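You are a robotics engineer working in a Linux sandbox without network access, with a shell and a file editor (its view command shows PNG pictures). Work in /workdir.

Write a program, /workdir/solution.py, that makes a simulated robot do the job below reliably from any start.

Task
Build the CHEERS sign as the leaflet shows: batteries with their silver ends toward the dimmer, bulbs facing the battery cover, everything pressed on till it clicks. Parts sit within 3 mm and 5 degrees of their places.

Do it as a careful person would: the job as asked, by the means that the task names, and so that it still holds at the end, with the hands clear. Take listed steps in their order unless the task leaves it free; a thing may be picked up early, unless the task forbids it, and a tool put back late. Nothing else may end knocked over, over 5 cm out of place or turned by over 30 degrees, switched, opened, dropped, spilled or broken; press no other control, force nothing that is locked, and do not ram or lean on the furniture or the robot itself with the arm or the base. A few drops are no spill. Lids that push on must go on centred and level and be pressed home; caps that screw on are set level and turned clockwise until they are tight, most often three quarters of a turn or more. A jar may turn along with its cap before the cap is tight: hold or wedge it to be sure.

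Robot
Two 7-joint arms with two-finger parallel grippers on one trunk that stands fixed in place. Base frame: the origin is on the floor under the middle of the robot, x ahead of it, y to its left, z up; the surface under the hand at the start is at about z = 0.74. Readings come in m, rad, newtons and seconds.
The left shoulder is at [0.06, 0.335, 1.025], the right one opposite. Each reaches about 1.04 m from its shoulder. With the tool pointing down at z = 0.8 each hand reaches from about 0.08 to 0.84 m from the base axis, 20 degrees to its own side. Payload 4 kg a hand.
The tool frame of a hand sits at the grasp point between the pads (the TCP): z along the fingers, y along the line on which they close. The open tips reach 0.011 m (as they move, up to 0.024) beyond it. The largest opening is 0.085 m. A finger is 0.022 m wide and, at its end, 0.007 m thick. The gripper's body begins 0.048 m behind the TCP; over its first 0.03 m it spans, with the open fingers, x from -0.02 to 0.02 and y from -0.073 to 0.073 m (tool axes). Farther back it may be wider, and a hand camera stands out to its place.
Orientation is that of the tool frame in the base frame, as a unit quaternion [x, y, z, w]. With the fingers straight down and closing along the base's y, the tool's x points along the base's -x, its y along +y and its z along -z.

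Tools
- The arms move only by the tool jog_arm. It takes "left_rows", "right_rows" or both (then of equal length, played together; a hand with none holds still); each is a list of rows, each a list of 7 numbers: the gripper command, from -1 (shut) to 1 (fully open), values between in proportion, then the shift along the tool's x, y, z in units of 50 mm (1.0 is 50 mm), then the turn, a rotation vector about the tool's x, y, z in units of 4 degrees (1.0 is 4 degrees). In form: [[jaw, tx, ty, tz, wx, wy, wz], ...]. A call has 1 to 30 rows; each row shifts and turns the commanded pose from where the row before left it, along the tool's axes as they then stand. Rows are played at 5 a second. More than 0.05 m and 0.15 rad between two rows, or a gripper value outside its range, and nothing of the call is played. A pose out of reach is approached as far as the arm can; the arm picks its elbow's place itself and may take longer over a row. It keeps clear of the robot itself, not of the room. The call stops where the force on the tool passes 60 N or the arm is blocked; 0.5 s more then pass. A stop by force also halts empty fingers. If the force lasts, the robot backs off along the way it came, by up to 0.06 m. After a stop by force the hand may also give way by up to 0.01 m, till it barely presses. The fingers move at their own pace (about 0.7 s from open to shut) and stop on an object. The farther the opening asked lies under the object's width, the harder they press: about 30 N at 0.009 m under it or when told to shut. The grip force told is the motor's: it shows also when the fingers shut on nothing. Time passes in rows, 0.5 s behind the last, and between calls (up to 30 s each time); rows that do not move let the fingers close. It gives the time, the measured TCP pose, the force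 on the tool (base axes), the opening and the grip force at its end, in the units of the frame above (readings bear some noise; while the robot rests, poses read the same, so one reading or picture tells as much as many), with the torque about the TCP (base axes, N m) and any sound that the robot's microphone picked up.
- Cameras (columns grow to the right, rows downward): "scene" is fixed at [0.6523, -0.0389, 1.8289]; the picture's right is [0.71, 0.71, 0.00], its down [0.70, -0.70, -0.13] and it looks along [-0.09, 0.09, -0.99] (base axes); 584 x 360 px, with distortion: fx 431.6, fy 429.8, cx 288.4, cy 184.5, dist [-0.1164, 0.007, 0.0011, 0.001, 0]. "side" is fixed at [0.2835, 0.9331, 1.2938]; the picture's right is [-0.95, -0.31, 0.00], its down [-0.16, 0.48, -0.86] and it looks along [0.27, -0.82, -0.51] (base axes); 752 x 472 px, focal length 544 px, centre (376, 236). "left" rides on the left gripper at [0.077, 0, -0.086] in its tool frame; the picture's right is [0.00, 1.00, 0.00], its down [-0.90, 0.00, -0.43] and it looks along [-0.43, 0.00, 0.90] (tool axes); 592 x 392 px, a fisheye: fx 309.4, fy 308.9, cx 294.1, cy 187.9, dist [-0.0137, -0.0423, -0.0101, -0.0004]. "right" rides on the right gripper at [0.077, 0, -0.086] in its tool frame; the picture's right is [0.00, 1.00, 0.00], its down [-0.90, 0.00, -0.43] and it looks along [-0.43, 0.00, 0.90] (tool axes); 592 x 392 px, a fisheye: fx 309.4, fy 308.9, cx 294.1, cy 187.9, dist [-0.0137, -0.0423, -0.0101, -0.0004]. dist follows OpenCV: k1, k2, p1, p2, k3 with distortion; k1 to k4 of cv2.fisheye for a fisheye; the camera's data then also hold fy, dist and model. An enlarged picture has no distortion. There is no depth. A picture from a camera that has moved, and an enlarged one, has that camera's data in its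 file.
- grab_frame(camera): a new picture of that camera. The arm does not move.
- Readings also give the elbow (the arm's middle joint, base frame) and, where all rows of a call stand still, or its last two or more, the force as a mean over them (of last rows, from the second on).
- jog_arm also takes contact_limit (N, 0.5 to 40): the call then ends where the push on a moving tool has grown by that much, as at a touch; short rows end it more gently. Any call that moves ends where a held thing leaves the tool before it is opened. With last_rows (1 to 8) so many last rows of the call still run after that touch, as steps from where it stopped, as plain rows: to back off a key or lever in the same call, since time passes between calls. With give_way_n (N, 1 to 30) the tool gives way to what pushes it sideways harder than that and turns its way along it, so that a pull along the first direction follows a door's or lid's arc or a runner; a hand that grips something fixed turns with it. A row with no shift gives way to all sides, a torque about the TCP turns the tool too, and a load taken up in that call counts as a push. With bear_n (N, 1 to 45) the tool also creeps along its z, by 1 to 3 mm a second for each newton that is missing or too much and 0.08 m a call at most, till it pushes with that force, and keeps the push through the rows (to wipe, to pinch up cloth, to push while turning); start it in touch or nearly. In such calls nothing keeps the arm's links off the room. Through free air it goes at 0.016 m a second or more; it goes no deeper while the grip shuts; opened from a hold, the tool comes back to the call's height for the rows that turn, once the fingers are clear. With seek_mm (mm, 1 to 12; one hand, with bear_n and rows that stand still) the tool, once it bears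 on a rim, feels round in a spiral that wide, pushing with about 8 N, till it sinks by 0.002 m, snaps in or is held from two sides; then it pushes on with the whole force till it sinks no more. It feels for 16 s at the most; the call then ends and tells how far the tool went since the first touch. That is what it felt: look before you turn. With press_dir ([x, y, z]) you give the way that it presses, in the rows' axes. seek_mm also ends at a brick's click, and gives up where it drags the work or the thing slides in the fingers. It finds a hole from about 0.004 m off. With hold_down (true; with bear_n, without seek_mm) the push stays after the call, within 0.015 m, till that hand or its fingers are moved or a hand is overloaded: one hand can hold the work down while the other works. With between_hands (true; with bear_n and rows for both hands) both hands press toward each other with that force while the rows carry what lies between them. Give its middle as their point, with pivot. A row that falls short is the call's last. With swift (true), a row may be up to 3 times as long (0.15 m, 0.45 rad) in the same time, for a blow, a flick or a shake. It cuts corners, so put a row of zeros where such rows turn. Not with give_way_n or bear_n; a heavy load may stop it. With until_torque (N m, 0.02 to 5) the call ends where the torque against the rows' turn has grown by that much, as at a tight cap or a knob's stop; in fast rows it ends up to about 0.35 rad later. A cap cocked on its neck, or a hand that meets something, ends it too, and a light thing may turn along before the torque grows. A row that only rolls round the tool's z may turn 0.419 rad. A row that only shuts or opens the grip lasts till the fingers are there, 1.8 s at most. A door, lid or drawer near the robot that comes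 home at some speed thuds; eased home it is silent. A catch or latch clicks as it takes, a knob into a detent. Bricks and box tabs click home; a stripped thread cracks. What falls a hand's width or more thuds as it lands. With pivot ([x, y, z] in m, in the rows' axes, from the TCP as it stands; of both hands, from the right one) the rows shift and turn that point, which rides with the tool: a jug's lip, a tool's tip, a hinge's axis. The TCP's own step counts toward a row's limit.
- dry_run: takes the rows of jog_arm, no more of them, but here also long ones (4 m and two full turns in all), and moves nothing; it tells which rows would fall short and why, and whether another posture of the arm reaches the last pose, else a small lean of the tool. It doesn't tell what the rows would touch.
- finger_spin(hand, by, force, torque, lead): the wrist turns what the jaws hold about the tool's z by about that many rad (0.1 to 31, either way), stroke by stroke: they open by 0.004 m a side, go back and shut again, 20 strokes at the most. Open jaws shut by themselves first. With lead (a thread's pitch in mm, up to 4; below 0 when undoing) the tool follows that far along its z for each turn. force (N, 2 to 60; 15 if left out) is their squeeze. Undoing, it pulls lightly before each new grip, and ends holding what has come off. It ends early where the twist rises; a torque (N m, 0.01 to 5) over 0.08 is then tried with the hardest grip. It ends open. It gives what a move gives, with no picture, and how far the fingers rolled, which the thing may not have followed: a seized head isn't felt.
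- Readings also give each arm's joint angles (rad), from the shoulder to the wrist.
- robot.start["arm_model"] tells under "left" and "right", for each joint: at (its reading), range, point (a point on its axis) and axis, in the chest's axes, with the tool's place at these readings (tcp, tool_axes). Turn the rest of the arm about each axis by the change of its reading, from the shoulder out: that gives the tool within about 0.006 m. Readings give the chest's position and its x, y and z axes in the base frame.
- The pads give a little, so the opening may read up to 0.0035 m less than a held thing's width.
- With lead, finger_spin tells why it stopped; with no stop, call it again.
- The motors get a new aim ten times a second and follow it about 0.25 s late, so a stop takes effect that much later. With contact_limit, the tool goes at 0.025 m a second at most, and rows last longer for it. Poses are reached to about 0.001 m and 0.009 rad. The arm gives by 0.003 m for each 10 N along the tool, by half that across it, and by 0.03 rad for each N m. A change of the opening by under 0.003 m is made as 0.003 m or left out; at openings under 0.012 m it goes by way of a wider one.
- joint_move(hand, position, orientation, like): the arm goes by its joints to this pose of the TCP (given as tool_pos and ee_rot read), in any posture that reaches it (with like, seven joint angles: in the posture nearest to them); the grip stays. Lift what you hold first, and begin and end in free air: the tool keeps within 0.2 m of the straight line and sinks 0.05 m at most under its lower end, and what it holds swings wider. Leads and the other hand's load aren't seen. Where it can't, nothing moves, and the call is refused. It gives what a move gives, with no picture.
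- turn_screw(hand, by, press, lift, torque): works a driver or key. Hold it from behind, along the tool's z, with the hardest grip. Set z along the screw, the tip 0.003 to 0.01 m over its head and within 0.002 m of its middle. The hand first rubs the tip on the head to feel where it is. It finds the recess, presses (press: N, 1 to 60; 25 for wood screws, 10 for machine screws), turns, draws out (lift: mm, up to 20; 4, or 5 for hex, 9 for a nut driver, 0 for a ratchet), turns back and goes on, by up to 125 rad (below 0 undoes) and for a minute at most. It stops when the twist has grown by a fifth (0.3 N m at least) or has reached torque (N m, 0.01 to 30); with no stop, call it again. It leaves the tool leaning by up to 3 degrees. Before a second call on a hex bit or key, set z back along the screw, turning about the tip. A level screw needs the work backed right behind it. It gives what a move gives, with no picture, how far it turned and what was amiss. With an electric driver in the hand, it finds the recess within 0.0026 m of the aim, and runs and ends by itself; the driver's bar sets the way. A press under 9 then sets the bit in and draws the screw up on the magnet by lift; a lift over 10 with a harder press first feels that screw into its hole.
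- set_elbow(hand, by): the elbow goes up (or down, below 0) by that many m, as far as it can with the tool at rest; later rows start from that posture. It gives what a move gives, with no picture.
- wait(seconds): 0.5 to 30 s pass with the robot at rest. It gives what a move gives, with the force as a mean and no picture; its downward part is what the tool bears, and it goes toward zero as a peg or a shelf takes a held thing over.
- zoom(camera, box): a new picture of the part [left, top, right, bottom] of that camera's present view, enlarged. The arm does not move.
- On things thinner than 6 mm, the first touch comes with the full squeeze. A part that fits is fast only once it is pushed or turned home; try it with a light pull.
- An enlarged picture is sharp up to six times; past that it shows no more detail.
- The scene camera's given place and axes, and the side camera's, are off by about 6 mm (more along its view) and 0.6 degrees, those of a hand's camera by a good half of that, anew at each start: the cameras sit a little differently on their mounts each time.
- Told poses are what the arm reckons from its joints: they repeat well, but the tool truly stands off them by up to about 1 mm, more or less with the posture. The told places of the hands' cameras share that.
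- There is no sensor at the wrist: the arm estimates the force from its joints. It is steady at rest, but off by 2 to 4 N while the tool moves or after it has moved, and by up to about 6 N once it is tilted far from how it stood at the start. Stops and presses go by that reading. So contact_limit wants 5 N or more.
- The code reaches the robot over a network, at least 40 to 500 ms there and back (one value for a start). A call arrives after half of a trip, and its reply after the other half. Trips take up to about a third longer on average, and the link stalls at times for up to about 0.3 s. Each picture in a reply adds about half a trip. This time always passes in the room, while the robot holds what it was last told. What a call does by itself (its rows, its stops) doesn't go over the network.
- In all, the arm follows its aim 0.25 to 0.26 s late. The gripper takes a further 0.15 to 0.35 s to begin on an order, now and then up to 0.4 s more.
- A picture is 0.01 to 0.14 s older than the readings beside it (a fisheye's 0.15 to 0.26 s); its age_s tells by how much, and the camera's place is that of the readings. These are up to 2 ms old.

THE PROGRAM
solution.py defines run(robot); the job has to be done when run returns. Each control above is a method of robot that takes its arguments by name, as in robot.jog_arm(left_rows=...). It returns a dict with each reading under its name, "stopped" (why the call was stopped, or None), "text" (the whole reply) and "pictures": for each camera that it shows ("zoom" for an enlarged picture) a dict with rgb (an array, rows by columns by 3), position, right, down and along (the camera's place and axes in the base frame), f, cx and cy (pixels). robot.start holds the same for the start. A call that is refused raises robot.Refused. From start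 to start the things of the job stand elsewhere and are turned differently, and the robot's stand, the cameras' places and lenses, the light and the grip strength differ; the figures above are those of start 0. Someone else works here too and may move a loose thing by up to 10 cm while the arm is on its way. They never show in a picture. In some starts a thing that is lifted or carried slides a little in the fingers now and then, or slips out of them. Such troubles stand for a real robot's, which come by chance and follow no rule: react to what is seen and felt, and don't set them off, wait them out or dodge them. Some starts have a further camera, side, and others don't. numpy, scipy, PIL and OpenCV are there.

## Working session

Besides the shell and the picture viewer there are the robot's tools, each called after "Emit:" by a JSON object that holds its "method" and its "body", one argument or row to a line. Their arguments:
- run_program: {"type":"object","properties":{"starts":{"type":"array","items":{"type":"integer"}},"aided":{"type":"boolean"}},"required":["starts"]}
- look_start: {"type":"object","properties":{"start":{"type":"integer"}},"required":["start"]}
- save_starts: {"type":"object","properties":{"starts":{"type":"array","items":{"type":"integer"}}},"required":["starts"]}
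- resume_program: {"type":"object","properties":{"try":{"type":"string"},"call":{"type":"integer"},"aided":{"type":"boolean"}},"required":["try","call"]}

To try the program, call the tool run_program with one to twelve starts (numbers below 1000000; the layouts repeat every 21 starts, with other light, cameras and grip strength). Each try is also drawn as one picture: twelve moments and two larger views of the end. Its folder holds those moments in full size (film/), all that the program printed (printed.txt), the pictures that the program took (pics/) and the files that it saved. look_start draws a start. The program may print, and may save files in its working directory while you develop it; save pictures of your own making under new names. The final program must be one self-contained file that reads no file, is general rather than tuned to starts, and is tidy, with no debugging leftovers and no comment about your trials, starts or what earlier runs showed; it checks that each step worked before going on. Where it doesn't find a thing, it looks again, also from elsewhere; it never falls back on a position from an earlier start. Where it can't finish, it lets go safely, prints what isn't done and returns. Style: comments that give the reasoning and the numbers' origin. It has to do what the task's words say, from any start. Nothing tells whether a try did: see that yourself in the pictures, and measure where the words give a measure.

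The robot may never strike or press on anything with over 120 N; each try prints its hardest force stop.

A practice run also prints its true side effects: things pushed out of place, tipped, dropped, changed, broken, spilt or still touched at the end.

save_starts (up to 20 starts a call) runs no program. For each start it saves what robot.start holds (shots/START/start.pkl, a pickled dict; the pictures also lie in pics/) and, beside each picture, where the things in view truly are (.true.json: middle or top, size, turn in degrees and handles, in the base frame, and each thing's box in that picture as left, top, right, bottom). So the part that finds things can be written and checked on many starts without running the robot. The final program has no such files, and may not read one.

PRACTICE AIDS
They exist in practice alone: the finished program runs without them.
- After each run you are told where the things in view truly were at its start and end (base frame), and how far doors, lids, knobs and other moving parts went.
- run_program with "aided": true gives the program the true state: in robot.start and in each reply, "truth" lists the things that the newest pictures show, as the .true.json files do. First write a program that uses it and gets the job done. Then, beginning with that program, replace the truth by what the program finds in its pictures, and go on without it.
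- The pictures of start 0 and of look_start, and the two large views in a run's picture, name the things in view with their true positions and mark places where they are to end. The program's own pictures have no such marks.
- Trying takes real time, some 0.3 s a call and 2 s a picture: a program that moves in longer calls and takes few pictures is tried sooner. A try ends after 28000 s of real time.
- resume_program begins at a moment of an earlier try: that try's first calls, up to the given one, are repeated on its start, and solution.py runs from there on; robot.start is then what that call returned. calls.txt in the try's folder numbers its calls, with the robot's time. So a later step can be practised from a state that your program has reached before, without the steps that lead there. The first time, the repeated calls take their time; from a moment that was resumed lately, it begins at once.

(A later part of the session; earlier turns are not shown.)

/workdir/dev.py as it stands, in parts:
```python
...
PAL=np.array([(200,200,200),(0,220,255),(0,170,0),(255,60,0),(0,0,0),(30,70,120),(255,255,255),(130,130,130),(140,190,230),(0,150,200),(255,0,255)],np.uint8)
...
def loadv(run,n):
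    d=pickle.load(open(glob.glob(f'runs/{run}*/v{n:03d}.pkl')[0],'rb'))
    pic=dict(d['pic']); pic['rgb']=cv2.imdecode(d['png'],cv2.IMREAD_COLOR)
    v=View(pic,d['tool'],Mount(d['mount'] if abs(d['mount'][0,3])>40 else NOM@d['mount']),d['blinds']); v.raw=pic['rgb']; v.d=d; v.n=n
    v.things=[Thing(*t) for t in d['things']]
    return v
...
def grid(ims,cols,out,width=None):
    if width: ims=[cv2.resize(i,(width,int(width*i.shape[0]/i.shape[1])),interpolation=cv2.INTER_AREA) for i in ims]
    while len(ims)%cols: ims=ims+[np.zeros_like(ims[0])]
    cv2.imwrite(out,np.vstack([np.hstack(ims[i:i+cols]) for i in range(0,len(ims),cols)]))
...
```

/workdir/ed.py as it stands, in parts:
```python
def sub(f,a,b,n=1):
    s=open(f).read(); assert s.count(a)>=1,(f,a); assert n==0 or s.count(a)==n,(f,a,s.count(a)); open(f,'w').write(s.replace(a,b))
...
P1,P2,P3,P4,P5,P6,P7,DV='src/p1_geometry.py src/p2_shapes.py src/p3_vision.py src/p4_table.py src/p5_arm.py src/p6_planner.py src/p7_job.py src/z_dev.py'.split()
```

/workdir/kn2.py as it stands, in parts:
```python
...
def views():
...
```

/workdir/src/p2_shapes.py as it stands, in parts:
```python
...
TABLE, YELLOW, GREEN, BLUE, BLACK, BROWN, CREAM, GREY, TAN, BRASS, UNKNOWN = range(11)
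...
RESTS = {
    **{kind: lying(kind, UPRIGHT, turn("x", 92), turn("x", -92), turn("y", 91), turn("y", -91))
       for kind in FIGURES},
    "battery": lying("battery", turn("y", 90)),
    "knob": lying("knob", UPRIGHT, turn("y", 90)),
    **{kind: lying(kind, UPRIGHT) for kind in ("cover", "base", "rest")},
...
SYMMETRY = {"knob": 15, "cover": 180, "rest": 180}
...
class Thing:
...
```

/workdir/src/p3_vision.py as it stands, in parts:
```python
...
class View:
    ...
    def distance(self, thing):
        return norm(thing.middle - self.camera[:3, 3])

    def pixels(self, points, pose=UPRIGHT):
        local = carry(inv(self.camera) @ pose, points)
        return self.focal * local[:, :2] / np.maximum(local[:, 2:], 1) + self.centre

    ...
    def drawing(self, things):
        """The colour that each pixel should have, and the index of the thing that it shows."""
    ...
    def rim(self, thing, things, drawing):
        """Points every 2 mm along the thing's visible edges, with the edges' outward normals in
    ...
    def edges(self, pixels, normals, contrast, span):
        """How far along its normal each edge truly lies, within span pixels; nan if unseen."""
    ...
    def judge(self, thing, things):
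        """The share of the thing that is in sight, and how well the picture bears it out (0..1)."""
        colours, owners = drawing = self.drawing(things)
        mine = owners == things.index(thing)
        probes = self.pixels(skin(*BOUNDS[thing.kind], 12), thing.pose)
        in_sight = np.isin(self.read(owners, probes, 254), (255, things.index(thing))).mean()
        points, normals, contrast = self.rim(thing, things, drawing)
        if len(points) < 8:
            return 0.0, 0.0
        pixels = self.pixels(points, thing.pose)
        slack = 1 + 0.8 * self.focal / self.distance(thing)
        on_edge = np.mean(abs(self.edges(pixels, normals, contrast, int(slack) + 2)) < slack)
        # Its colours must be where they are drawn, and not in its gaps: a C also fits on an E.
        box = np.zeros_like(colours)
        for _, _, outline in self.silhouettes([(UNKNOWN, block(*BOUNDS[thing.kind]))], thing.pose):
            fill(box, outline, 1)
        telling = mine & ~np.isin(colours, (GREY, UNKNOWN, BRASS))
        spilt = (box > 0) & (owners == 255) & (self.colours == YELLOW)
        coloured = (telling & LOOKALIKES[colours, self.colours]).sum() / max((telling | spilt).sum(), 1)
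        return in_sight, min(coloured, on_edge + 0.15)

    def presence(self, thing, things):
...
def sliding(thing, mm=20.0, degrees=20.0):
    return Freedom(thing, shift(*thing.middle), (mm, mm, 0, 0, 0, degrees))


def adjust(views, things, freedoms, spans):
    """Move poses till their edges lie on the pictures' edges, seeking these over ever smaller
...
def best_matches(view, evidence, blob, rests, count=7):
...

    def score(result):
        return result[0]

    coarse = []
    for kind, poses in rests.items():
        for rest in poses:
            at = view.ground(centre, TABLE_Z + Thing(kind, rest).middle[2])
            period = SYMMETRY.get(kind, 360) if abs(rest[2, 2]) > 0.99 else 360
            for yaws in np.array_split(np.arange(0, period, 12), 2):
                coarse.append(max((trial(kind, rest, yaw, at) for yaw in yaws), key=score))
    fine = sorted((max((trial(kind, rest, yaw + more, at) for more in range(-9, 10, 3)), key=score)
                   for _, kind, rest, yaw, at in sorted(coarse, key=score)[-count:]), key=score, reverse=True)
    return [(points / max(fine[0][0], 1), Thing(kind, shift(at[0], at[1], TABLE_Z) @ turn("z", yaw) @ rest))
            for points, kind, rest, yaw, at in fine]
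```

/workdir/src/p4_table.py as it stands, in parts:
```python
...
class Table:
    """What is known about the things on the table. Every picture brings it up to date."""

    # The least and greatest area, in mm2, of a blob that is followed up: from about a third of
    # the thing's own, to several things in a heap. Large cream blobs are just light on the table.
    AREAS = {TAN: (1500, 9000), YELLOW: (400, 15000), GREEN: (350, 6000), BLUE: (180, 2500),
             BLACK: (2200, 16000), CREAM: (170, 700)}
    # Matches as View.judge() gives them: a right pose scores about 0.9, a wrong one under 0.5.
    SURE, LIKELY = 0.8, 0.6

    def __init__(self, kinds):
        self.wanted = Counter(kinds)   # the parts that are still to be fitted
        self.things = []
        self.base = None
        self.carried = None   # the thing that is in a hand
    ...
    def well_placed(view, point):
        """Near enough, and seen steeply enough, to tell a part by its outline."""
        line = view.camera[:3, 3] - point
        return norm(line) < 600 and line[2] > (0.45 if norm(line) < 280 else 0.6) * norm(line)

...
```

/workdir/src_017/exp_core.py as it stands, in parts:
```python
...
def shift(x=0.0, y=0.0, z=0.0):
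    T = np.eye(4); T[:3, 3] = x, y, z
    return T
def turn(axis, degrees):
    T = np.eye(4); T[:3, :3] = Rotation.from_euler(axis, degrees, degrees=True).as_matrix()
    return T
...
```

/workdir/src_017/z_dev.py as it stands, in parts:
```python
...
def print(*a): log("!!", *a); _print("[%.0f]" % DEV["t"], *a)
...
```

```bash
cd /workdir && cat src/z_dev.py; cat kn2.py; cat dev.py; cat tr.py; cat tp.py; cat ed.py; cat lg.py | head -40
```

```text
# ======================= development only =======================
import pickle, time, traceback, functools
np.set_printoptions(precision=1, suppress=True, linewidth=200)
DEV = {"n": 0, "t": 0, "truth": None, "job": None}
NAME={'battery':'battery','battery cover':'cover','dimmer knob':'knob','shamrock':'shamrock','sign base':'base','cell rest':'rest','leaflet':'leaflet'}
def desc(t):
    up = t.pose[2, :3]
    yaw = heading(t.pose[:3, 2] if t.kind == 'battery' else t.pose[:3, 0])
    return "%s %s yaw %.1f up %s" % (t.kind, t.middle, yaw, np.array2string(up, precision=2))
LOG = open("log.txt", "w"); _print = print
def log(*a): _print("[%6.1f]" % DEV["t"], *a, flush=True, file=LOG)
def print(*a): log("!!", *a); _print("[%.0f]" % DEV["t"], *a)
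class Spy:
    def __init__(s, r): s.r = r; s.start = r.start; s.Refused = r.Refused
    def __getattr__(s, name):
        f = getattr(s.r, name)
        def g(**kw):
            try: o = f(**kw)
            except s.Refused as e: log("      ~ refused", name, str(e)[:100]); raise
            DEV["t"] = o.get("time_s", DEV["t"])
            if name == "zoom": DEV["pic"] = o["pictures"]["zoom"]; DEV["truth"] = o.get("truth")
            extra = [l.replace("the force on the tool changed by as much as was asked","touch").replace("; the commanded pose now lies on the row's line, as far along as the tool got","")[:170] for l in o["text"].split("\n") if l and not l.startswith(("left_", "right_", "chest", "time_s", "left joints", "right joints")) and name != "zoom" and not l.startswith("truth")]
            if extra and name != "wait": log("      ~", name, {k: v for k, v in kw.items() if k in ("contact_limit", "bear_n", "seek_mm")}, " / ".join(extra))
            return o
        return g
def wrap(cls, name):
    def deco(h):
        f = getattr(cls, name)
        setattr(cls, name, lambda *a, **k: h(f, *a, **k))
    return deco
@wrap(Job, "picture")
def _(f, job, arm):
    v = f(job, arm); DEV["n"] += 1; v.n = DEV["n"]
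    g = job.held
    ok, jpg = cv2.imencode(".png", DEV["pic"]["rgb"])
    pickle.dump(dict(pic={**DEV["pic"], "rgb": None}, png=jpg, mount=arm.mount.pose, side=arm.side, tool=arm.pose, width=arm.width,
                     blinds=arm.solids(False) + job.planner.other(arm).solids(True), truth=DEV["truth"],
                     things=[(t.kind, t.pose, t.seat) for t in job.table.things],
                     held=g and (job.table.things.index(g.thing), g.grip, PINCHES[g.thing.kind][0].middle if g.pinch not in PINCHES[g.thing.kind] else g.pinch.middle)), open("v%03d.pkl" % v.n, "wb"))
    return v
@wrap(Table, "update")
def _(f, tb, v):
    before = {t: t.pose for t in tb.things}; t0 = time.process_time()
    f(tb, v)
    for t in before:
        if t not in tb.things: log("   v%d  - lost" % v.n, desc(t))
        elif t.seat is None and t.kind != 'base' and norm(t.middle - Thing(t.kind, before[t]).middle) > 3: log("   v%d  * moved" % v.n, desc(t), t.middle - Thing(t.kind, before[t]).middle)
    for t in tb.things:
        if t not in before: log("   v%d  + new" % v.n, desc(t), "%.2f %.2f" % v.judge(t, tb.things))
@wrap(Table, "follow_base")
def _(f, tb, v):
    b = tb.base.pose; r = f(tb, v); d = untwist(inv(b) @ tb.base.pose); j = v.judge(tb.base, tb.things)
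    if not r or norm(d[:2]) > 2.5 or (j[0] > 0.08 and j[1] < 0.7): log("   v%d  base" % v.n, r, d, "%.2f %.2f" % j)
    return r
@wrap(Job, "calibrate")
def _(f, job, arm):
    f(job, arm); log("calibrated", arm.side, np.array2string(untwist(inv(shift(77,0,-86)@turn('y',-25.45)@turn('z',90))@arm.mount.pose), precision=2), desc(job.table.base))
@wrap(Job, "find_leaflet")
def _(f, job):
    f(job); t = job.table.things[-1]; log("leaflet", t.pose[:3, 3], heading(t.pose[:3, 0]))
@wrap(Job, "measure_grip")
def _(f, job, v):
    g = job.held; m = np.array(g.pinch.middle, float); a = g.grip
    f(job, v)
    log("   v%d  grip" % v.n, carry(g.grip, m)[0], "d", carry(g.grip, m)[0] - carry(a, m)[0], untwist(g.grip @ inv(a))[3:], "%.2f %.2f" % v.judge(g.thing, job.table.things), "w %.1f" % g.arm.width, "" if g.trusted else "UNTRUSTED")
@wrap(Job, "take")
def _(f, job, g):
    log("TAKE", g.arm.side, desc(g.thing), "pinch", PINCHES[g.thing.kind].index(g.pinch), "slant %.0f lean %.0f open %.0f" % (slant(g.tool), np.degrees(np.arcsin(g.tool[2, 1])), g.opening))
    f(job, g)
@wrap(Job, "set_down")
def _(f, job, m):
    log(" PUT", desc(Thing(m.grasp.thing.kind, m.target))); f(job, m)
@wrap(Job, "fit")
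def _(f, job, m, seat):
    log(" FIT", m.grasp.thing.kind); f(job, m, seat)
@wrap(Job, "lower")
def _(f, job, arm, goal, *a):
    r = f(job, arm, goal, *a); log("      lower h %.1f" % r, arm.clicked, "err", (arm.pose - goal)[:2, 3], untwist(arm.pose @ inv(goal))[3:]); DEV["goal"] = goal; return r
@wrap(Arm, "press")
def _(f, arm, force, **k):
    r = f(arm, force, **k); log("      press", force, k, arm.clicked, (arm.pose - DEV["goal"])[:3, 3]); return r
@wrap(Job, "confirm")
def _(f, job, t, arm):
    n = DEV["n"]; f(job, t, arm); log("   confirmed", t.kind, "after", DEV["n"] - n)
    truth(t)
@wrap(Job, "identify")
def _(f, job, t):
    log("IDENTIFY", desc(t)); f(job, t)
@wrap(Job, "search")
def _(f, job, k, r, d):
    log("SEARCH", k, r); x = f(job, k, r, d); log("   search ->", x); return x
@wrap(Job, "examine")
def _(f, job, k, p):
    log("EXAMINE", k, p, "from v%d" % (DEV["n"] + 1)); f(job, k, p)
    for t in job.table.loose():
        if t.examined and norm(t.middle - p) < 90:
            log("   ->", desc(t), "%.2f" % t.match, "askew", t.askew); truth(t)
def truth(t):
    if DEV["truth"]:
        T = DEV["truth"]; T = T["things"] if isinstance(T, dict) else T
        T = [x for x in T if (NAME.get(x["name"]) or x["name"][0].upper()) == t.kind]
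        if T: c = min(T, key=lambda x: norm(np.array(x["centre"]) * 1000 - t.middle)); log("   truth", c["name"], c["centre"], c["yaw"], c.get("tilt"), "mine", t.middle, "%.0f" % angle(t.pose[:3, 2], (0, 0, 1)))
_run = run
def run(robot):
    try: _run(Spy(robot))
    except Exception: traceback.print_exc(file=__import__("sys").stdout)
    print("END pictures", DEV["n"])
from dev import *
import os
def views():
  for d_ in sorted(glob.glob('runs/01[2-9]_*')+glob.glob('runs/02*')):
    run=os.path.basename(d_)
    for f in sorted(glob.glob(d_+'/v*.pkl'))[10:]:
        d=pickle.load(open(f,'rb')); n=int(f[-7:-4])
        T=d['truth']; T=T['things'] if isinstance(T,dict) else T
        k=[x for x in T or [] if x['name']=='dimmer knob']
        if not k or k[0]['centre'][2]>.76 or d['held'] and d['things'][d['held'][0]][0]=='knob': continue
        if abs(d['mount'][0,3])<40: d['mount']=NOM@d['mount']
        k=k[0]; C=np.array(k['centre'])*1000; cam=d['tool']@d['mount']; l=carry(inv(cam),C)[0]
        px=d['pic']['f']*l[:2]/l[2]+(d['pic']['cx'],d['pic']['cy'])
        if 30<px[0]<560 and 30<px[1]<400 and norm(l)<520 and l[2]>0: yield run,n,k,C
if __name__=='__main__':
  lying_=sys.argv[1]=='l'; ims=[]; R=[]
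  for run,n,k,C in views():
    if (k['tilt']>45)!=lying_: continue
    v=loadv(run,n)
    if not Table.well_placed(v,C): continue
    tb=Table(['knob']); tb.things=[t for t in v.things if t.kind!='knob']; tb.base=next(t for t in tb.things if t.kind=='base')
    if v.d['held']: i,g,m=v.d['held']; v.things[i].pose=v.tool@g
    tb.discover(v,CREAM,['knob']); f=[t for t in tb.loose('knob') if norm(t.middle-C)<15]; d=norm(C-v.camera[:3,3])
    false=[t for t in tb.loose('knob') if t not in f]
    for t in false: print('   FALSE',run,n,desc(t),'%.2f'%t.match)
    if not f: print(run,n,'d %.0f'%d,'missed','puzzle' if any(norm(p-C)<40 for _,p in tb.puzzles) else ''); continue
    t=f[0]; z=t.pose[:3,2]; R.append((d,t.match,norm((t.middle-C)[:2])))
    if lying_ or z[2]<.9 or t.match<.7 or norm((t.middle-C)[:2])>3.5: print(run,n,'d %.0f'%d,'y',k['yaw'],'| z %.1f hd %.0f'%(z[2],heading(z)),'m %.2f sided %.1f'%(t.match,t.sided),(t.middle-C)[:2].round(1))
  R=np.array(R); 
  for lo,hi in((0,200),(200,300),(300,600)):
    r=R[(R[:,0]>lo)&(R[:,0]<=hi)]; print(lo,hi,len(r),len(r) and np.percentile(r[:,1],(0,10,50)),len(r) and np.percentile(r[:,2],(50,90,100)))
import pickle, json, time, sys, glob
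exec(''.join(open(f).read() for f in sorted(glob.glob('src/p[1-9]_*.py'))))
np.set_printoptions(precision=2,suppress=True,linewidth=170)
NAME={'battery':'battery','battery cover':'cover','dimmer knob':'knob','shamrock':'shamrock','sign base':'base','cell rest':'rest','leaflet':'leaflet'}
def tthing(t):
    n=NAME.get(t['name']) or t['name'][0].upper()
    T=shift(*np.array(t['centre'])*1000)@turn('z',t['yaw'])
    if n=='leaflet': return Thing(n,shift(t['centre'][0]*1000,t['centre'][1]*1000,740)@turn('z',t['yaw'])@shift(y=-96))
    if n in FIGURES and t['tilt']>45: T=T@turn('x',t['tilt'])
    if n=='battery': T=T@turn('y',90)
    else: T=T@shift(z=-t['size'][2]*500)
    if n=='base': T[2,3]=740
    return Thing(n,T)
def overlay(view,things,scale=1):
    im=np.clip(view.rgb*190,0,255).astype(np.uint8)[:,:,::-1].copy()
    im=cv2.resize(im,None,fx=scale,fy=scale,interpolation=cv2.INTER_CUBIC)
    d=view.drawing(things)
    for m,col in((view.blind,(255,0,255)),(d[0]==UNKNOWN,(255,128,0))):
        cs,_=cv2.findContours(m.astype(np.uint8),cv2.RETR_LIST,cv2.CHAIN_APPROX_NONE)
        cv2.drawContours(im,[c*scale for c in cs],-1,col,1)
    for t in things:
        P,N,C=view.rim(t,things,d); px=view.pixels(P,t.pose); e=view.edges(px,N,C,3)
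        for p,x in zip(px,e): cv2.circle(im,tuple(np.round((p+.5)*scale-.5).astype(int).tolist()),1 if scale>1 else 0,(0,255,0) if abs(x)<1.5 else (0,0,255),-1)
    return im
PAL=np.array([(200,200,200),(0,220,255),(0,170,0),(255,60,0),(0,0,0),(30,70,120),(255,255,255),(130,130,130),(140,190,230),(0,150,200),(255,0,255)],np.uint8)
def blinds_for(T,w): return [carry(T,block(*b)) for b in finger_boxes(w,fingertip(w))+hand_boxes(w,fingertip(w))[:3]]
def loadv(run,n):
    d=pickle.load(open(glob.glob(f'runs/{run}*/v{n:03d}.pkl')[0],'rb'))
    pic=dict(d['pic']); pic['rgb']=cv2.imdecode(d['png'],cv2.IMREAD_COLOR)
    v=View(pic,d['tool'],Mount(d['mount'] if abs(d['mount'][0,3])>40 else NOM@d['mount']),d['blinds']); v.raw=pic['rgb']; v.d=d; v.n=n
    v.things=[Thing(*t) for t in d['things']]
    return v
def desc(t):
    up = t.pose[2, :3]
    yaw = heading(t.pose[:3, 2] if t.kind == 'battery' else t.pose[:3, 0])
    return "%s %s yaw %.1f up %s" % (t.kind, t.middle, yaw, np.array2string(up, precision=2))
def grid(ims,cols,out,width=None):
    if width: ims=[cv2.resize(i,(width,int(width*i.shape[0]/i.shape[1])),interpolation=cv2.INTER_AREA) for i in ims]
    while len(ims)%cols: ims=ims+[np.zeros_like(ims[0])]
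    cv2.imwrite(out,np.vstack([np.hstack(ims[i:i+cols]) for i in range(0,len(ims),cols)]))
def load008(s,ns=range(1,17)):
    M=pickle.load(open('mounts008.pkl','rb'))[s]; mounts={k:Mount(NOM@p) for k,p in M.items()}; vs=[]
    for n in ns:
        d=pickle.load(open(f'runs/008_start{s}/v{n:03d}.pkl','rb'))
        pic=dict(d['pic']); pic['rgb']=cv2.imdecode(d['png'],cv2.IMREAD_COLOR)
        v=View(pic,d['tool'],mounts[d['side']],d['blinds']); v.raw=pic['rgb']; v.d=d; v.n=n; vs.append(v)
    return vs,[Thing(*t) for t in d['things']]
ST=[1,2,3,4,6,7,8,9,10,11,12]
CN='TABLE YELLOW GREEN BLUE BLACK BROWN CREAM GREY TAN BRASS UNKNOWN'.split()
NOM=shift(77,0,-86)@turn('y',-25.45)@turn('z',90)
# python tr.py RUN kind n n n : reconstruct
from dev import *
from tg import truth_of
run,kind=sys.argv[1:3]; ns=list(map(int,sys.argv[3:]))
vs=[loadv(run,n) for n in ns]
tb=Table(k for k,_ in STEPS); tb.things=vs[-1].things; tb.base=next(t for t in tb.things if t.kind=='base')
for t in tb.things:
    if t.seat is not None: tb.wanted[t.kind]-=1
T=vs[0].d['truth']; T=T['things'] if isinstance(T,dict) else T
T=[x for x in T if (NAME.get(x['name']) or x['name'][0].upper())==kind]
for x in T: print(x['name'],x['centre'],x['yaw'],x.get('tilt'))
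fixed=[t for t in tb.things if t.seat is not None and t.kind==kind]
x=[x for x in T if all(norm(np.array(x['centre'])*1000-t.middle)>15 for t in fixed)][0]
C=np.array(x['centre'])*1000
tb.things=[t for t in tb.things if not(t.kind==kind and t.seat is None and norm(t.middle-C)<80)]
for v in vs:
    tb.puzzles=[]; tb.update(v); print(v.n,[(desc(t),round(t.match,2)) for t in tb.loose() if norm(t.middle-C)<80],[(CN[c],p) for c,p in tb.puzzles])
t0=time.time(); tb.reconstruct(vs,kind,C+(10,-15,0)); print('%.1f s'%(time.time()-t0))
for t in tb.loose():
    if norm(t.middle-C)<80: print(desc(t),'%.2f'%t.match,t.askew,'tilt %.0f'%angle(t.pose[:3,2],(0,0,1)),t.middle-C, 'support',tb.support(t))
grid([overlay(v,tb.things,1) for v in vs],len(vs),'v/a.png',600)
pickle.dump([(t.kind,t.pose,t.seat,t.match,t.askew) for t in tb.things],open('/tmp/tr.pkl','wb'))
from dev import *
class R: pass
r=R(); r.start=pickle.load(open('shots/11/start.pkl','rb'))
arms=[Arm(r,'left'),Arm(r,'right')]; tb=Table(k for k,_ in STEPS)
for k,p,s,m,a in pickle.load(open('/tmp/tr.pkl','rb')): tb.things.append(Thing(k,p,s,m,askew=a))
tb.base=next(t for t in tb.things if t.kind=='base')
pl=Planner(arms,tb)
for a in arms: a.joints=pl.PARKED
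kind,seat=STEPS[int(sys.argv[1])]
for n in range(5):
    t0=time.time(); m=pl.plan(kind,tb.base.pose@seat)
    if not m: print('none',time.time()-t0); break
    g=m.grasp; print(desc(g.thing),g.arm.side,g.pinch,g.opening,'slant %.0f'%slant(g.tool),'->',desc(Thing(g.thing.kind,m.target)),m.final,'%.1f'%(time.time()-t0))
    g.thing.pose=m.target; g.thing.askew=False
    if m.final: break
def sub(f,a,b,n=1):
    s=open(f).read(); assert s.count(a)>=1,(f,a); assert n==0 or s.count(a)==n,(f,a,s.count(a)); open(f,'w').write(s.replace(a,b))
def between(f,a,b,new):
    s=open(f).read(); assert s.count(a)==1,(f,a,s.count(a)); i=s.index(a); j=s.index(b,i+1) if b else len(s); open(f,'w').write(s[:i]+new+s[j:])
P1,P2,P3,P4,P5,P6,P7,DV='src/p1_geometry.py src/p2_shapes.py src/p3_vision.py src/p4_table.py src/p5_arm.py src/p6_planner.py src/p7_job.py src/z_dev.py'.split()
import sys,re,glob
# compact log: python lg.py RUN [t0 t1] [all]
for d in sorted(glob.glob(f'runs/{sys.argv[1]}*')):
    print('==',d); t0,t1=(float(sys.argv[2]),float(sys.argv[3])) if len(sys.argv)>3 else (0,1e9)
    for l in open(d+'/log.txt'):
        m=re.match(r'\[\s*([\d.]+)\]',l)
        if not m or not t0<=float(m[1])<=t1: continue
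        if 'all' not in sys.argv:
            if re.search(r'confirmed \w+ after 1$|truth|touch$|heard: snap$|FIT|calibrated|leaflet \[',l.strip()): continue
            m=re.search(r'lower h (\S+) \w+ err \[\s*(\S+)\s+(\S+?)\s*\]',l)
            if m and abs(float(m[2]))<1.6 and abs(float(m[3]))<1.6 and float(m[1])<6.5: continue
            m=re.search(r'press 25 \{\} True \[\s*(\S+)\s+(\S+)',l)
            if m and abs(float(m[1]))<2 and abs(float(m[2]))<2: continue
            m=re.search(r'grip .* d \[(.*?)\] \[(.*?)\] (\S+) (\S+)',l)
            if m and max(abs(float(x)) for x in m[1].split())<1.6 and max(abs(float(x)) for x in m[2].split())<2.5 and float(m[4])>.55: continue
            m=re.search(r'base True \[(.*?)\] (\S+) (\S+)',l)
            if m and max(abs(float(x)) for x in m[1].split())<4.5 and float(m[3])>.58: continue
            m=re.search(r'\+ new .* (\S+)$',l)
            if m and float(m[1])>.8 and int(re.search(r'v(\d+)',l)[1])<=16: continue
            if 'short' in sys.argv and (re.search(r'TAKE .* pinch [01] slant \d+ lean -?0 open (28|45|36|61|32)',l) or 'PUT' in l): continue
        l=re.sub(r' +',' ',l.strip()).replace('up [ 0. 1. -0.03]','down').replace('up [-0. 1. -0.03]','down').replace('up [0. 0. 1.]','std').replace('up [-1. 0. 0.]','').replace('up [-1. 0. -0.]','')
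        print(l[:170])
```

```bash
cd /workdir && export OMP_NUM_THREADS=1 && timeout 500 python kn2.py l 2>&1 | tail -100 | cut -c1-110
```

```text
017_start17 39 d 186 missed 
017_start17 40 d 228 y 70.0 | z 0.0 hd 71 m 0.62 sided 0.0 [-1.  -1.1]
017_start17 41 d 228 missed puzzle
017_start17 42 d 228 missed puzzle
017_start17 43 d 189 missed 
017_start17 44 d 189 missed 
017_start17 48 d 432 missed puzzle
017_start17 49 d 181 y 71.0 | z 0.0 hd 158 m 0.88 sided 0.0 [-0.5  0.5]
017_start17 50 d 228 missed puzzle
017_start17 51 d 230 missed puzzle
017_start17 52 d 229 y 71.0 | z 0.0 hd 167 m 0.60 sided 0.0 [-0.2 -0.2]
017_start17 53 d 179 missed 
017_start17 54 d 319 y 71.0 | z 0.0 hd 162 m 0.64 sided 0.0 [0.6 0.5]
017_start17 55 d 245 missed puzzle
017_start17 56 d 245 missed puzzle
017_start17 57 d 246 y 71.0 | z 0.0 hd 162 m 0.64 sided 0.0 [-0.1 -1.2]
017_start17 61 d 370 missed puzzle
017_start17 68 d 244 missed puzzle
017_start17 69 d 246 missed puzzle
017_start17 70 d 246 y 71.0 | z 0.0 hd 161 m 0.64 sided 0.0 [-0.1 -0.7]
017_start17 74 d 432 missed puzzle
017_start17 75 d 454 missed puzzle
017_start17 95 d 342 missed puzzle
017_start17 107 d 261 missed 
017_start17 113 d 431 missed puzzle
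017_start17 114 d 455 missed puzzle
017_start17 122 d 235 y 71.0 | z 0.0 hd 161 m 0.63 sided 0.0 [ 0.3 -1.6]
017_start17 124 d 277 missed puzzle
017_start17 134 d 343 missed puzzle
017_start17 156 d 383 missed puzzle
017_start17 157 d 346 y 71.0 | z 0.0 hd 162 m 0.73 sided 0.0 [-0.2 -0.9]
017_start17 158 d 185 y 71.0 | z 0.0 hd 161 m 0.86 sided 0.0 [-1.   0.7]
017_start17 164 d 188 y 29.0 | z 0.0 hd 120 m 0.86 sided 0.0 [-0.   0.2]
017_start17 165 d 229 y 29.0 | z 0.0 hd 120 m 0.74 sided 0.0 [-0.7  1.7]
017_start17 166 d 228 y 29.0 | z 0.0 hd 121 m 0.72 sided 0.0 [-1.3  0.3]
017_start17 167 d 228 y 29.0 | z 0.0 hd 122 m 0.70 sided 0.0 [-0.9 -0.8]
017_start17 168 d 187 missed 
017_start17 172 d 428 y 29.0 | z 0.0 hd 116 m 0.71 sided 0.0 [-0.2  0.3]
017_start17 173 d 192 missed puzzle
017_start17 174 d 229 y 29.0 | z 0.0 hd 120 m 0.74 sided 0.0 [-0.4  0.6]
017_start17 175 d 230 y 29.0 | z 0.0 hd 120 m 0.69 sided 0.0 [-0.8  0.2]
017_start17 176 d 229 y 29.0 | z 0.0 hd 121 m 0.69 sided 0.0 [-0.8 -1. ]
017_start17 177 d 189 missed puzzle
017_start17 178 d 329 y 132.0 | z 0.0 hd 31 m 0.80 sided 0.0 [ 1.4 -0.3]
017_start17 179 d 184 y 132.0 | z 0.0 hd 30 m 0.63 sided 0.0 [0.7 1.1]
017_start17 180 d 227 y 132.0 | z 0.0 hd 134 m 0.74 sided 0.0 [ 1.5 -0.1]
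017_start17 181 d 229 y 132.0 | z 0.0 hd 25 m 0.73 sided 0.0 [0.8 1.1]
017_start17 182 d 229 y 132.0 | z 0.0 hd 30 m 0.81 sided 0.0 [ 0.4 -0.3]
017_start17 183 d 185 y 132.0 | z 0.0 hd 123 m 0.62 sided 0.0 [-0.1  0.1]
017_start17 184 d 185 y 132.0 | z 0.0 hd 29 m 0.66 sided 0.0 [0.3 1.3]
017_start17 186 d 189 missed 
017_start17 187 d 321 y 118.0 | z 0.0 hd 18 m 0.66 sided 0.0 [0.8 1. ]
017_start17 188 d 185 missed puzzle
017_start17 189 d 229 y 118.0 | z 0.0 hd 106 m 0.68 sided 0.0 [ 0.6 -1.3]
017_start17 190 d 229 y 118.0 | z 0.0 hd 15 m 0.65 sided 0.0 [1.1 0.3]
017_start17 191 d 229 y 118.0 | z 0.0 hd 19 m 0.72 sided 0.0 [0.1 1.2]
017_start17 192 d 181 y 118.0 | z 0.0 hd 17 m 0.63 sided 0.0 [0.4 1.3]
017_start17 194 d 177 y -69.0 | z -0.0 hd -162 m 0.64 sided 1.3 [-0.9  1.2]
017_start17 195 d 322 missed puzzle
017_start17 199 d 244 missed puzzle
017_start17 200 d 246 y -69.0 | z 0.0 hd 17 m 0.62 sided 0.0 [0.9 0.2]
017_start17 201 d 246 y -69.0 | z 0.0 hd 25 m 0.69 sided 0.0 [0.3 1.2]
017_start17 202 d 189 missed puzzle
017_start17 206 d 428 y -69.0 | z 0.0 hd 25 m 0.65 sided 0.0 [ 1.9 -0.8]
017_start17 207 d 190 missed puzzle
017_start17 208 d 230 missed puzzle
017_start17 209 d 231 y -69.0 | z 0.0 hd 4 m 0.64 sided 0.0 [0.9 1.8]
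017_start17 210 d 230 y -69.0 | z 0.0 hd 22 m 0.66 sided 0.0 [0.5 0.7]
017_start17 211 d 196 y -69.0 | z 0.0 hd 125 m 0.60 sided 0.0 [-0.6 -0.3]
017_start17 215 d 428 y -59.0 | z 0.0 hd 33 m 0.67 sided 0.0 [ 1.7 -0. ]
017_start17 216 d 192 missed 
017_start17 217 d 232 missed puzzle
017_start17 218 d 234 y -59.0 | z 0.0 hd 20 m 0.64 sided 0.0 [1.6 1.1]
017_start17 219 d 233 y -59.0 | z 0.0 hd 110 m 0.63 sided 0.0 [0.6 0.6]
017_start17 220 d 189 missed 
017_start17 222 d 188 missed 
017_start17 223 d 320 missed puzzle
017_start17 227 d 245 y 1.0 | z 0.0 hd 94 m 0.66 sided 0.0 [-2.   0.7]
017_start17 228 d 244 y 1.0 | z 0.0 hd 1 m 0.61 sided 0.0 [-0.5  0.7]
017_start17 229 d 245 y 1.0 | z 0.0 hd 94 m 0.60 sided 0.0 [-1.  -0.5]
017_start17 233 d 371 missed puzzle
017_start17 237 d 245 y 1.0 | z 0.0 hd 99 m 0.68 sided 0.0 [-1.3 -0.5]
017_start17 238 d 244 y 1.0 | z 0.0 hd 4 m 0.61 sided 0.0 [-0.5  0.4]
017_start17 239 d 245 y 1.0 | z 0.0 hd 91 m 0.62 sided 0.0 [-1.  -0.3]
017_start17 240 d 184 missed puzzle
0 200 9 [0.6  0.62 0.64] [1.2  1.39 1.49]
200 300 29 [0.6  0.61 0.66] [1.18 1.88 2.16]
300 600 7 [0.64 0.64 0.67] [1.28 1.89 2.11]
```

```bash
cd /workdir && export OMP_NUM_THREADS=1 && cat > kn3.py <<'E'
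from dev import *
ims=[]
run='017_start17'
for n in map(int,sys.argv[1:]):
    v=loadv(run,n); T=v.d['truth']; T=T['things'] if isinstance(T,dict) else T
    k=[x for x in T if x['name']=='dimmer knob'][0]; C=np.array(k['centre'])*1000
    t=Thing('knob',shift(C[0],C[1],740)@turn('z',k['yaw']+90)@RESTS['knob'][1])
    things=[x for x in v.things if x.kind!='knob']+[t]
    adjust([v],things,[sliding(t)],(3,1.5,1))
    p=v.pixels(t.middle)[0].astype(int); r=int(26*v.focal/v.distance(t))
    def crop(im): return cv2.resize(cv2.getRectSubPix(im,(2*r,2*r),(float(p[0]),float(p[1]))),(170,170),interpolation=cv2.INTER_NEAREST)
    a=crop(np.clip(v.rgb*190,0,255).astype(np.uint8)[:,:,::-1].copy()); b=crop(PAL[v.colours]); c=crop(PAL[v.drawing(things)[0]])
    cv2.putText(a,'%d %.2f'%(n,v.judge(t,things)[1]),(2,14),0,.5,(0,0,255))
    ims.append(np.vstack([a,b,c]))
grid(ims,8,'v/a.png')
E
python kn3.py 39 40 41 42 43 49 50 51 53 55 168 173 177 186 208 217
```

```text
(no output)
```

View /workdir/v/a.png

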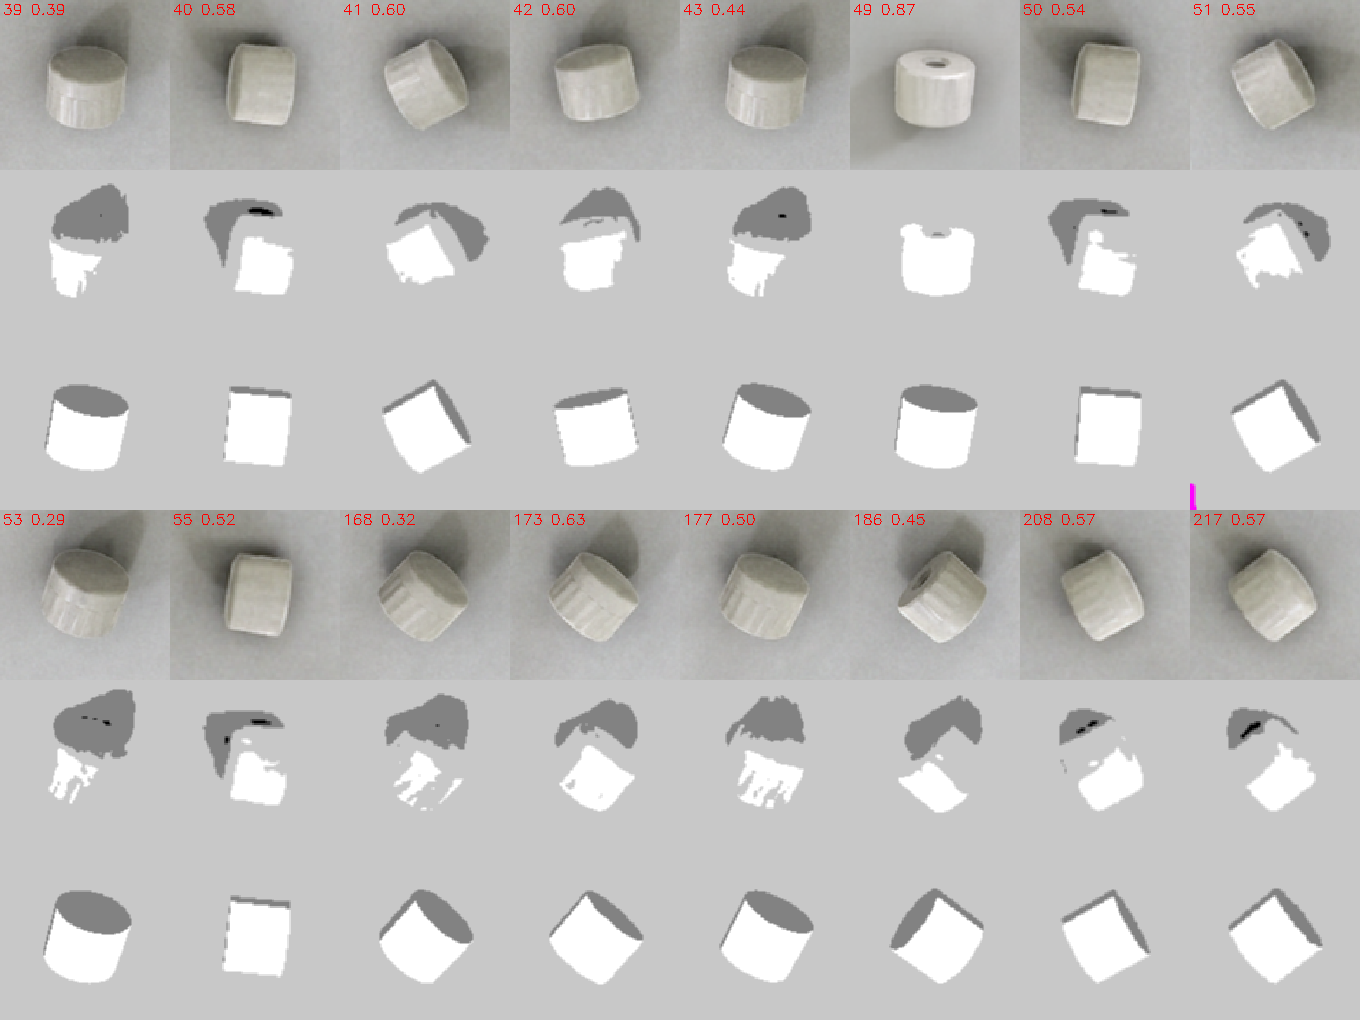

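```bash
cd /workdir && export OMP_NUM_THREADS=1 && cat > kn4.py <<'E'
from kn2 import *
def parts(v,t,things):
    colours,owners=dr=v.drawing(things); mine=owners==things.index(t)
    P,N,C=v.rim(t,things,dr); px=v.pixels(P,t.pose); slack=1+0.8*v.focal/v.distance(t)
    e=np.mean(abs(v.edges(px,N,C,int(slack)+2))<slack)
    m=mine&(colours==CREAM)
    return e,(v.colours[m]==CREAM).mean()
out=[]
for i,(run,n,k,C) in enumerate(views()):
    ly=k['tilt']>45
    if not ly and i%3: continue
    v=loadv(run,n)
    if not Table.well_placed(v,C): continue
    others=[x for x in v.things if x.kind!='knob']
    res=[]
    for rest,yaw in [(0,0)]+[(1,k['yaw']+90+a) for a in (0,45,90,135)]:
        t=Thing('knob',shift(C[0],C[1],740)@turn('z',yaw)@RESTS['knob'][rest]); th=others+[t]
        adjust([v],th,[sliding(t)],(6,3,1.5,1)); res.append(parts(v,t,th))
    if v.judge(t,th)[0]<.7: continue
    out.append((ly,v.distance(t),np.array(res),run,n))
pickle.dump(out,open('/tmp/kn4.pkl','wb'))
for ly in(1,0):
  for lo,hi in((0,200),(200,300),(300,600)):
    r=np.array([o[2] for o in out if o[0]==ly and lo<o[1]<=hi]); print('lying' if ly else 'upright',lo,hi,len(r))
    pc=lambda x:np.percentile(x,(0,10,50,90,100))
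    print('   upright hyp edge',pc(r[:,0,0]),'cream',pc(r[:,0,1]))
    print('   lying   hyp edge',pc(r[:,1,0]),'cream',pc(r[:,1,1]))
    print('   other   hyp edge',pc(r[:,2:,0].max(1)),'cream',pc(r[:,2:,1].max(1)))
E
timeout 550 python kn4.py
```

```text
lying 0 200 24
   upright hyp edge [0.49 0.55 0.6  0.68 0.69] cream [0.27 0.35 0.46 0.73 0.85]
   lying   hyp edge [0.55 0.63 0.79 0.87 0.89] cream [0.29 0.39 0.49 0.79 0.9 ]
   other   hyp edge [0.4  0.51 0.62 0.72 0.77] cream [0.26 0.36 0.48 0.72 0.82]
lying 200 300 42
   upright hyp edge [0.49 0.54 0.64 0.71 0.77] cream [0.48 0.51 0.59 0.68 0.79]
   lying   hyp edge [0.53 0.7  0.79 0.89 0.95] cream [0.52 0.54 0.63 0.72 0.81]
   other   hyp edge [0.45 0.55 0.66 0.78 0.9 ] cream [0.48 0.51 0.62 0.69 0.77]
lying 300 600 19
   upright hyp edge [0.46 0.51 0.63 0.66 0.86] cream [0.32 0.43 0.55 0.68 0.75]
   lying   hyp edge [0.71 0.74 0.79 0.84 0.87] cream [0.33 0.45 0.58 0.72 0.8 ]
   other   hyp edge [0.53 0.56 0.65 0.73 0.76] cream [0.34 0.46 0.56 0.68 0.75]
upright 0 200 11
   upright hyp edge [0.91 0.91 0.94 1.   1.  ] cream [0.76 0.82 0.88 0.94 0.98]
   lying   hyp edge [0.44 0.53 0.62 0.73 0.73] cream [0.69 0.76 0.81 0.89 0.89]
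   other   hyp edge [0.5  0.61 0.64 0.69 0.73] cream [0.74 0.79 0.86 0.91 0.94]
upright 200 300 5
   upright hyp edge [0.97 0.97 0.97 1.   1.  ] cream [0.84 0.85 0.91 0.92 0.93]
   lying   hyp edge [0.54 0.55 0.59 0.63 0.63] cream [0.77 0.78 0.84 0.86 0.87]
   other   hyp edge [0.63 0.64 0.65 0.71 0.71] cream [0.81 0.83 0.87 0.87 0.88]
upright 300 600 15
   upright hyp edge [0.94 0.97 1.   1.   1.  ] cream [0.72 0.74 0.82 0.91 0.91]
   lying   hyp edge [0.64 0.65 0.75 0.82 0.84] cream [0.67 0.7  0.81 0.86 0.86]
   other   hyp edge [0.63 0.68 0.75 0.79 0.82] cream [0.72 0.73 0.81 0.86 0.86]
```

```bash
cd /workdir && export OMP_NUM_THREADS=1 && python - <<'E'
from ed import *
sub(P3,'''        return in_sight, min(coloured, on_edge + 0.15)
''','''        if thing.kind == "knob":   # less than half of it may be lit, so its outline has to tell
            return in_sight, min(2.5 * coloured, on_edge)
        return in_sight, min(coloured, on_edge + 0.15)
''')
sub(P3,'''            period = SYMMETRY.get(kind, 360) if abs(rest[2, 2]) > 0.99 else 360
''','''            period = SYMMETRY.get(kind, 360) if abs(rest[2, 2]) > 0.99 else 180 if kind == "knob" else 360
''')
sub(P4,"CREAM: (170, 700)","CREAM: (130, 700)")
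E
(timeout 500 python kn2.py l > /tmp/l.txt 2>&1 &) ; timeout 550 python kn2.py u 2>&1 | tail -30 | cut -c1-110; echo; awk '{print $2,$4,$5,$6,$9,$11,$13,$15}' /tmp/l.txt | paste - - - | column -t | head -60; tail -3 /tmp/l.txt
```

```text
013_start5 11 d 465 missed 
   FALSE 016_start7 14 knob [280.66  84.78 751.2 ] yaw 90.6 up [-1.  0.  0.] 0.60
016_start8 25 d 211 missed 
016_start9 14 d 483 missed 
016_start9 16 d 446 missed 
017_start14 25 d 229 missed 
017_start14 26 d 199 missed puzzle
0 200 30 [0.74 0.91 1.  ] [0.83 1.53 3.3 ]
200 300 18 [0.94 0.97 1.  ] [0.99 1.68 2.  ]
300 600 37 [0.74 0.96 1.  ] [1.   2.28 2.76]

0 200 11 [0.7  0.73 0.82] [0.77 1.36 1.49]
200 300 40 [0.64 0.69 0.79] [1.21 1.96 2.98]
300 600 14 [0.68 0.72 0.8 ] [1.42 1.86 2.11]bash: column: command not found
```

```bash
cd /workdir && export OMP_NUM_THREADS=1 && grep -c missed /tmp/l.txt; grep FALSE /tmp/l.txt; python - <<'E'
import re
bad=0;n=0
for l in open('/tmp/l.txt'):
    m=re.match(r'\S+ (\d+) d (\d+) y (\S+) \| z (\S+) hd (\S+) m (\S+) sided (\S+)',l)
    if m:
        e=(float(m[5])-float(m[3])-90+90)%180-90; n+=1
        if abs(e)>12 or abs(float(m[4]))>.5: print(l.strip(),e)
    elif 'missed' in l: print(l.split()[1:],end='; ')
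print(n)
E
for t in "40 41 42" "50 51 52" "165 166 167" "180 181 182" "208 209 210" "217 218 219" "227 228 229"; do python tr.py 017_start17 knob $t | sed -n '1p;5,$p' | cut -c1-170; done
```

```text
20
['39', 'd', '186', 'missed', 'puzzle']; 017_start17 40 d 228 y 70.0 | z 0.0 hd 71 m 0.74 sided 0.0 [-1.  -1.1] -89.0
017_start17 42 d 228 y 70.0 | z 0.0 hd 71 m 0.77 sided 0.0 [0. 2.] -89.0
['43', 'd', '189', 'missed', 'puzzle']; ['44', 'd', '189', 'missed', 'puzzle']; ['53', 'd', '179', 'missed']; ['61', 'd', '370', 'missed', 'puzzle']; ['75', 'd', '454', 'missed', 'puzzle']; ['95', 'd', '342', 'missed', 'puzzle']; ['107', 'd', '261', 'missed']; ['114', 'd', '455', 'missed', 'puzzle']; ['134', 'd', '343', 'missed', 'puzzle']; ['168', 'd', '187', 'missed']; ['177', 'd', '189', 'missed', 'puzzle']; 017_start17 179 d 184 y 132.0 | z 0.0 hd 122 m 0.80 sided 0.0 [0.6 0.2] 80.0
017_start17 180 d 227 y 132.0 | z 0.0 hd 134 m 0.69 sided 0.0 [ 1.5 -0.1] -88.0
017_start17 181 d 229 y 132.0 | z 0.0 hd 25 m 0.78 sided 0.0 [0.8 1.1] -17.0
017_start17 184 d 185 y 132.0 | z 0.0 hd 29 m 0.89 sided 0.0 [0.3 1.3] -13.0
['186', 'd', '189', 'missed', 'puzzle']; ['188', 'd', '185', 'missed', 'puzzle']; 017_start17 189 d 229 y 118.0 | z 0.0 hd 106 m 0.77 sided 0.0 [ 0.6 -1.3] 78.0
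017_start17 190 d 229 y 118.0 | z 0.0 hd 15 m 0.78 sided 0.0 [1.1 0.3] -13.0
017_start17 199 d 244 y -69.0 | z 0.0 hd 112 m 0.67 sided 0.0 [ 0.6 -2. ] -89.0
['202', 'd', '189', 'missed', 'puzzle']; 017_start17 208 d 230 y -69.0 | z 0.0 hd 115 m 0.65 sided 0.0 [ 1.2 -2.7] -86.0
['209', 'd', '231', 'missed', 'puzzle']; ['216', 'd', '192', 'missed', 'puzzle']; 017_start17 217 d 232 y -59.0 | z 0.0 hd 117 m 0.73 sided 0.0 [ 1.  -1.7] 86.0
['220', 'd', '189', 'missed', 'puzzle']; ['222', 'd', '188', 'missed']; 017_start17 223 d 320 y 1.0 | z 0.0 hd 6 m 0.68 sided 0.0 [-0.9 -0.6] -85.0
017_start17 228 d 244 y 1.0 | z 0.0 hd 179 m 0.92 sided 0.0 [-0.4  0.7] 88.0
017_start17 238 d 244 y 1.0 | z 0.0 hd -176 m 0.88 sided 0.0 [-0.5  0.4] -87.0
['240', 'd', '184', 'missed', 'puzzle']; 65
dimmer knob [0.407, 0.13, 0.751] 70.0 85
3.1 s
knob [407.16 129.35 751.2 ] yaw 163.8 up [-1.  0.  0.] 0.85 False tilt 90 [ 0.16 -0.65  0.2 ] support 0
dimmer knob [0.406, 0.131, 0.751] 71.0 90
3.1 s
knob [407.37 130.66 751.2 ] yaw 162.7 up [-1.  0.  0.] 0.89 False tilt 90 [ 1.37 -0.34  0.2 ] support 0
dimmer knob [0.411, 0.139, 0.751] 29.0 90
3.2 s
knob [410.66 138.44 751.2 ] yaw 122.1 up [-1.  0.  0.] 0.88 False tilt 90 [-0.34 -0.56  0.2 ] support 0
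dimmer knob [0.468, 0.054, 0.751] 132.0 85
0.0 s
knob [468.36  53.72 751.2 ] yaw 29.7 up [-1.  0.  0.] 0.84 False tilt 90 [ 0.36 -0.28  0.2 ] support 0
dimmer knob [0.398, 0.146, 0.751] -69.0 90
2.9 s
knob [399.44 146.44 751.2 ] yaw 21.4 up [-1.  0.  0.] 0.80 False tilt 90 [1.44 0.44 0.2 ] support 0
dimmer knob [0.399, 0.145, 0.751] -59.0 90
0.0 s
knob [399.34 146.52 751.2 ] yaw 33.6 up [-1.  0.  0.] 0.89 False tilt 90 [0.34 1.52 0.2 ] support 0
dimmer knob [0.394, 0.133, 0.751] 1.0 90
0.0 s
knob [393.03 132.54 751.2 ] yaw 90.9 up [-1.  0.  0.] 0.83 False tilt 90 [-0.97 -0.46  0.2 ] support 0
```

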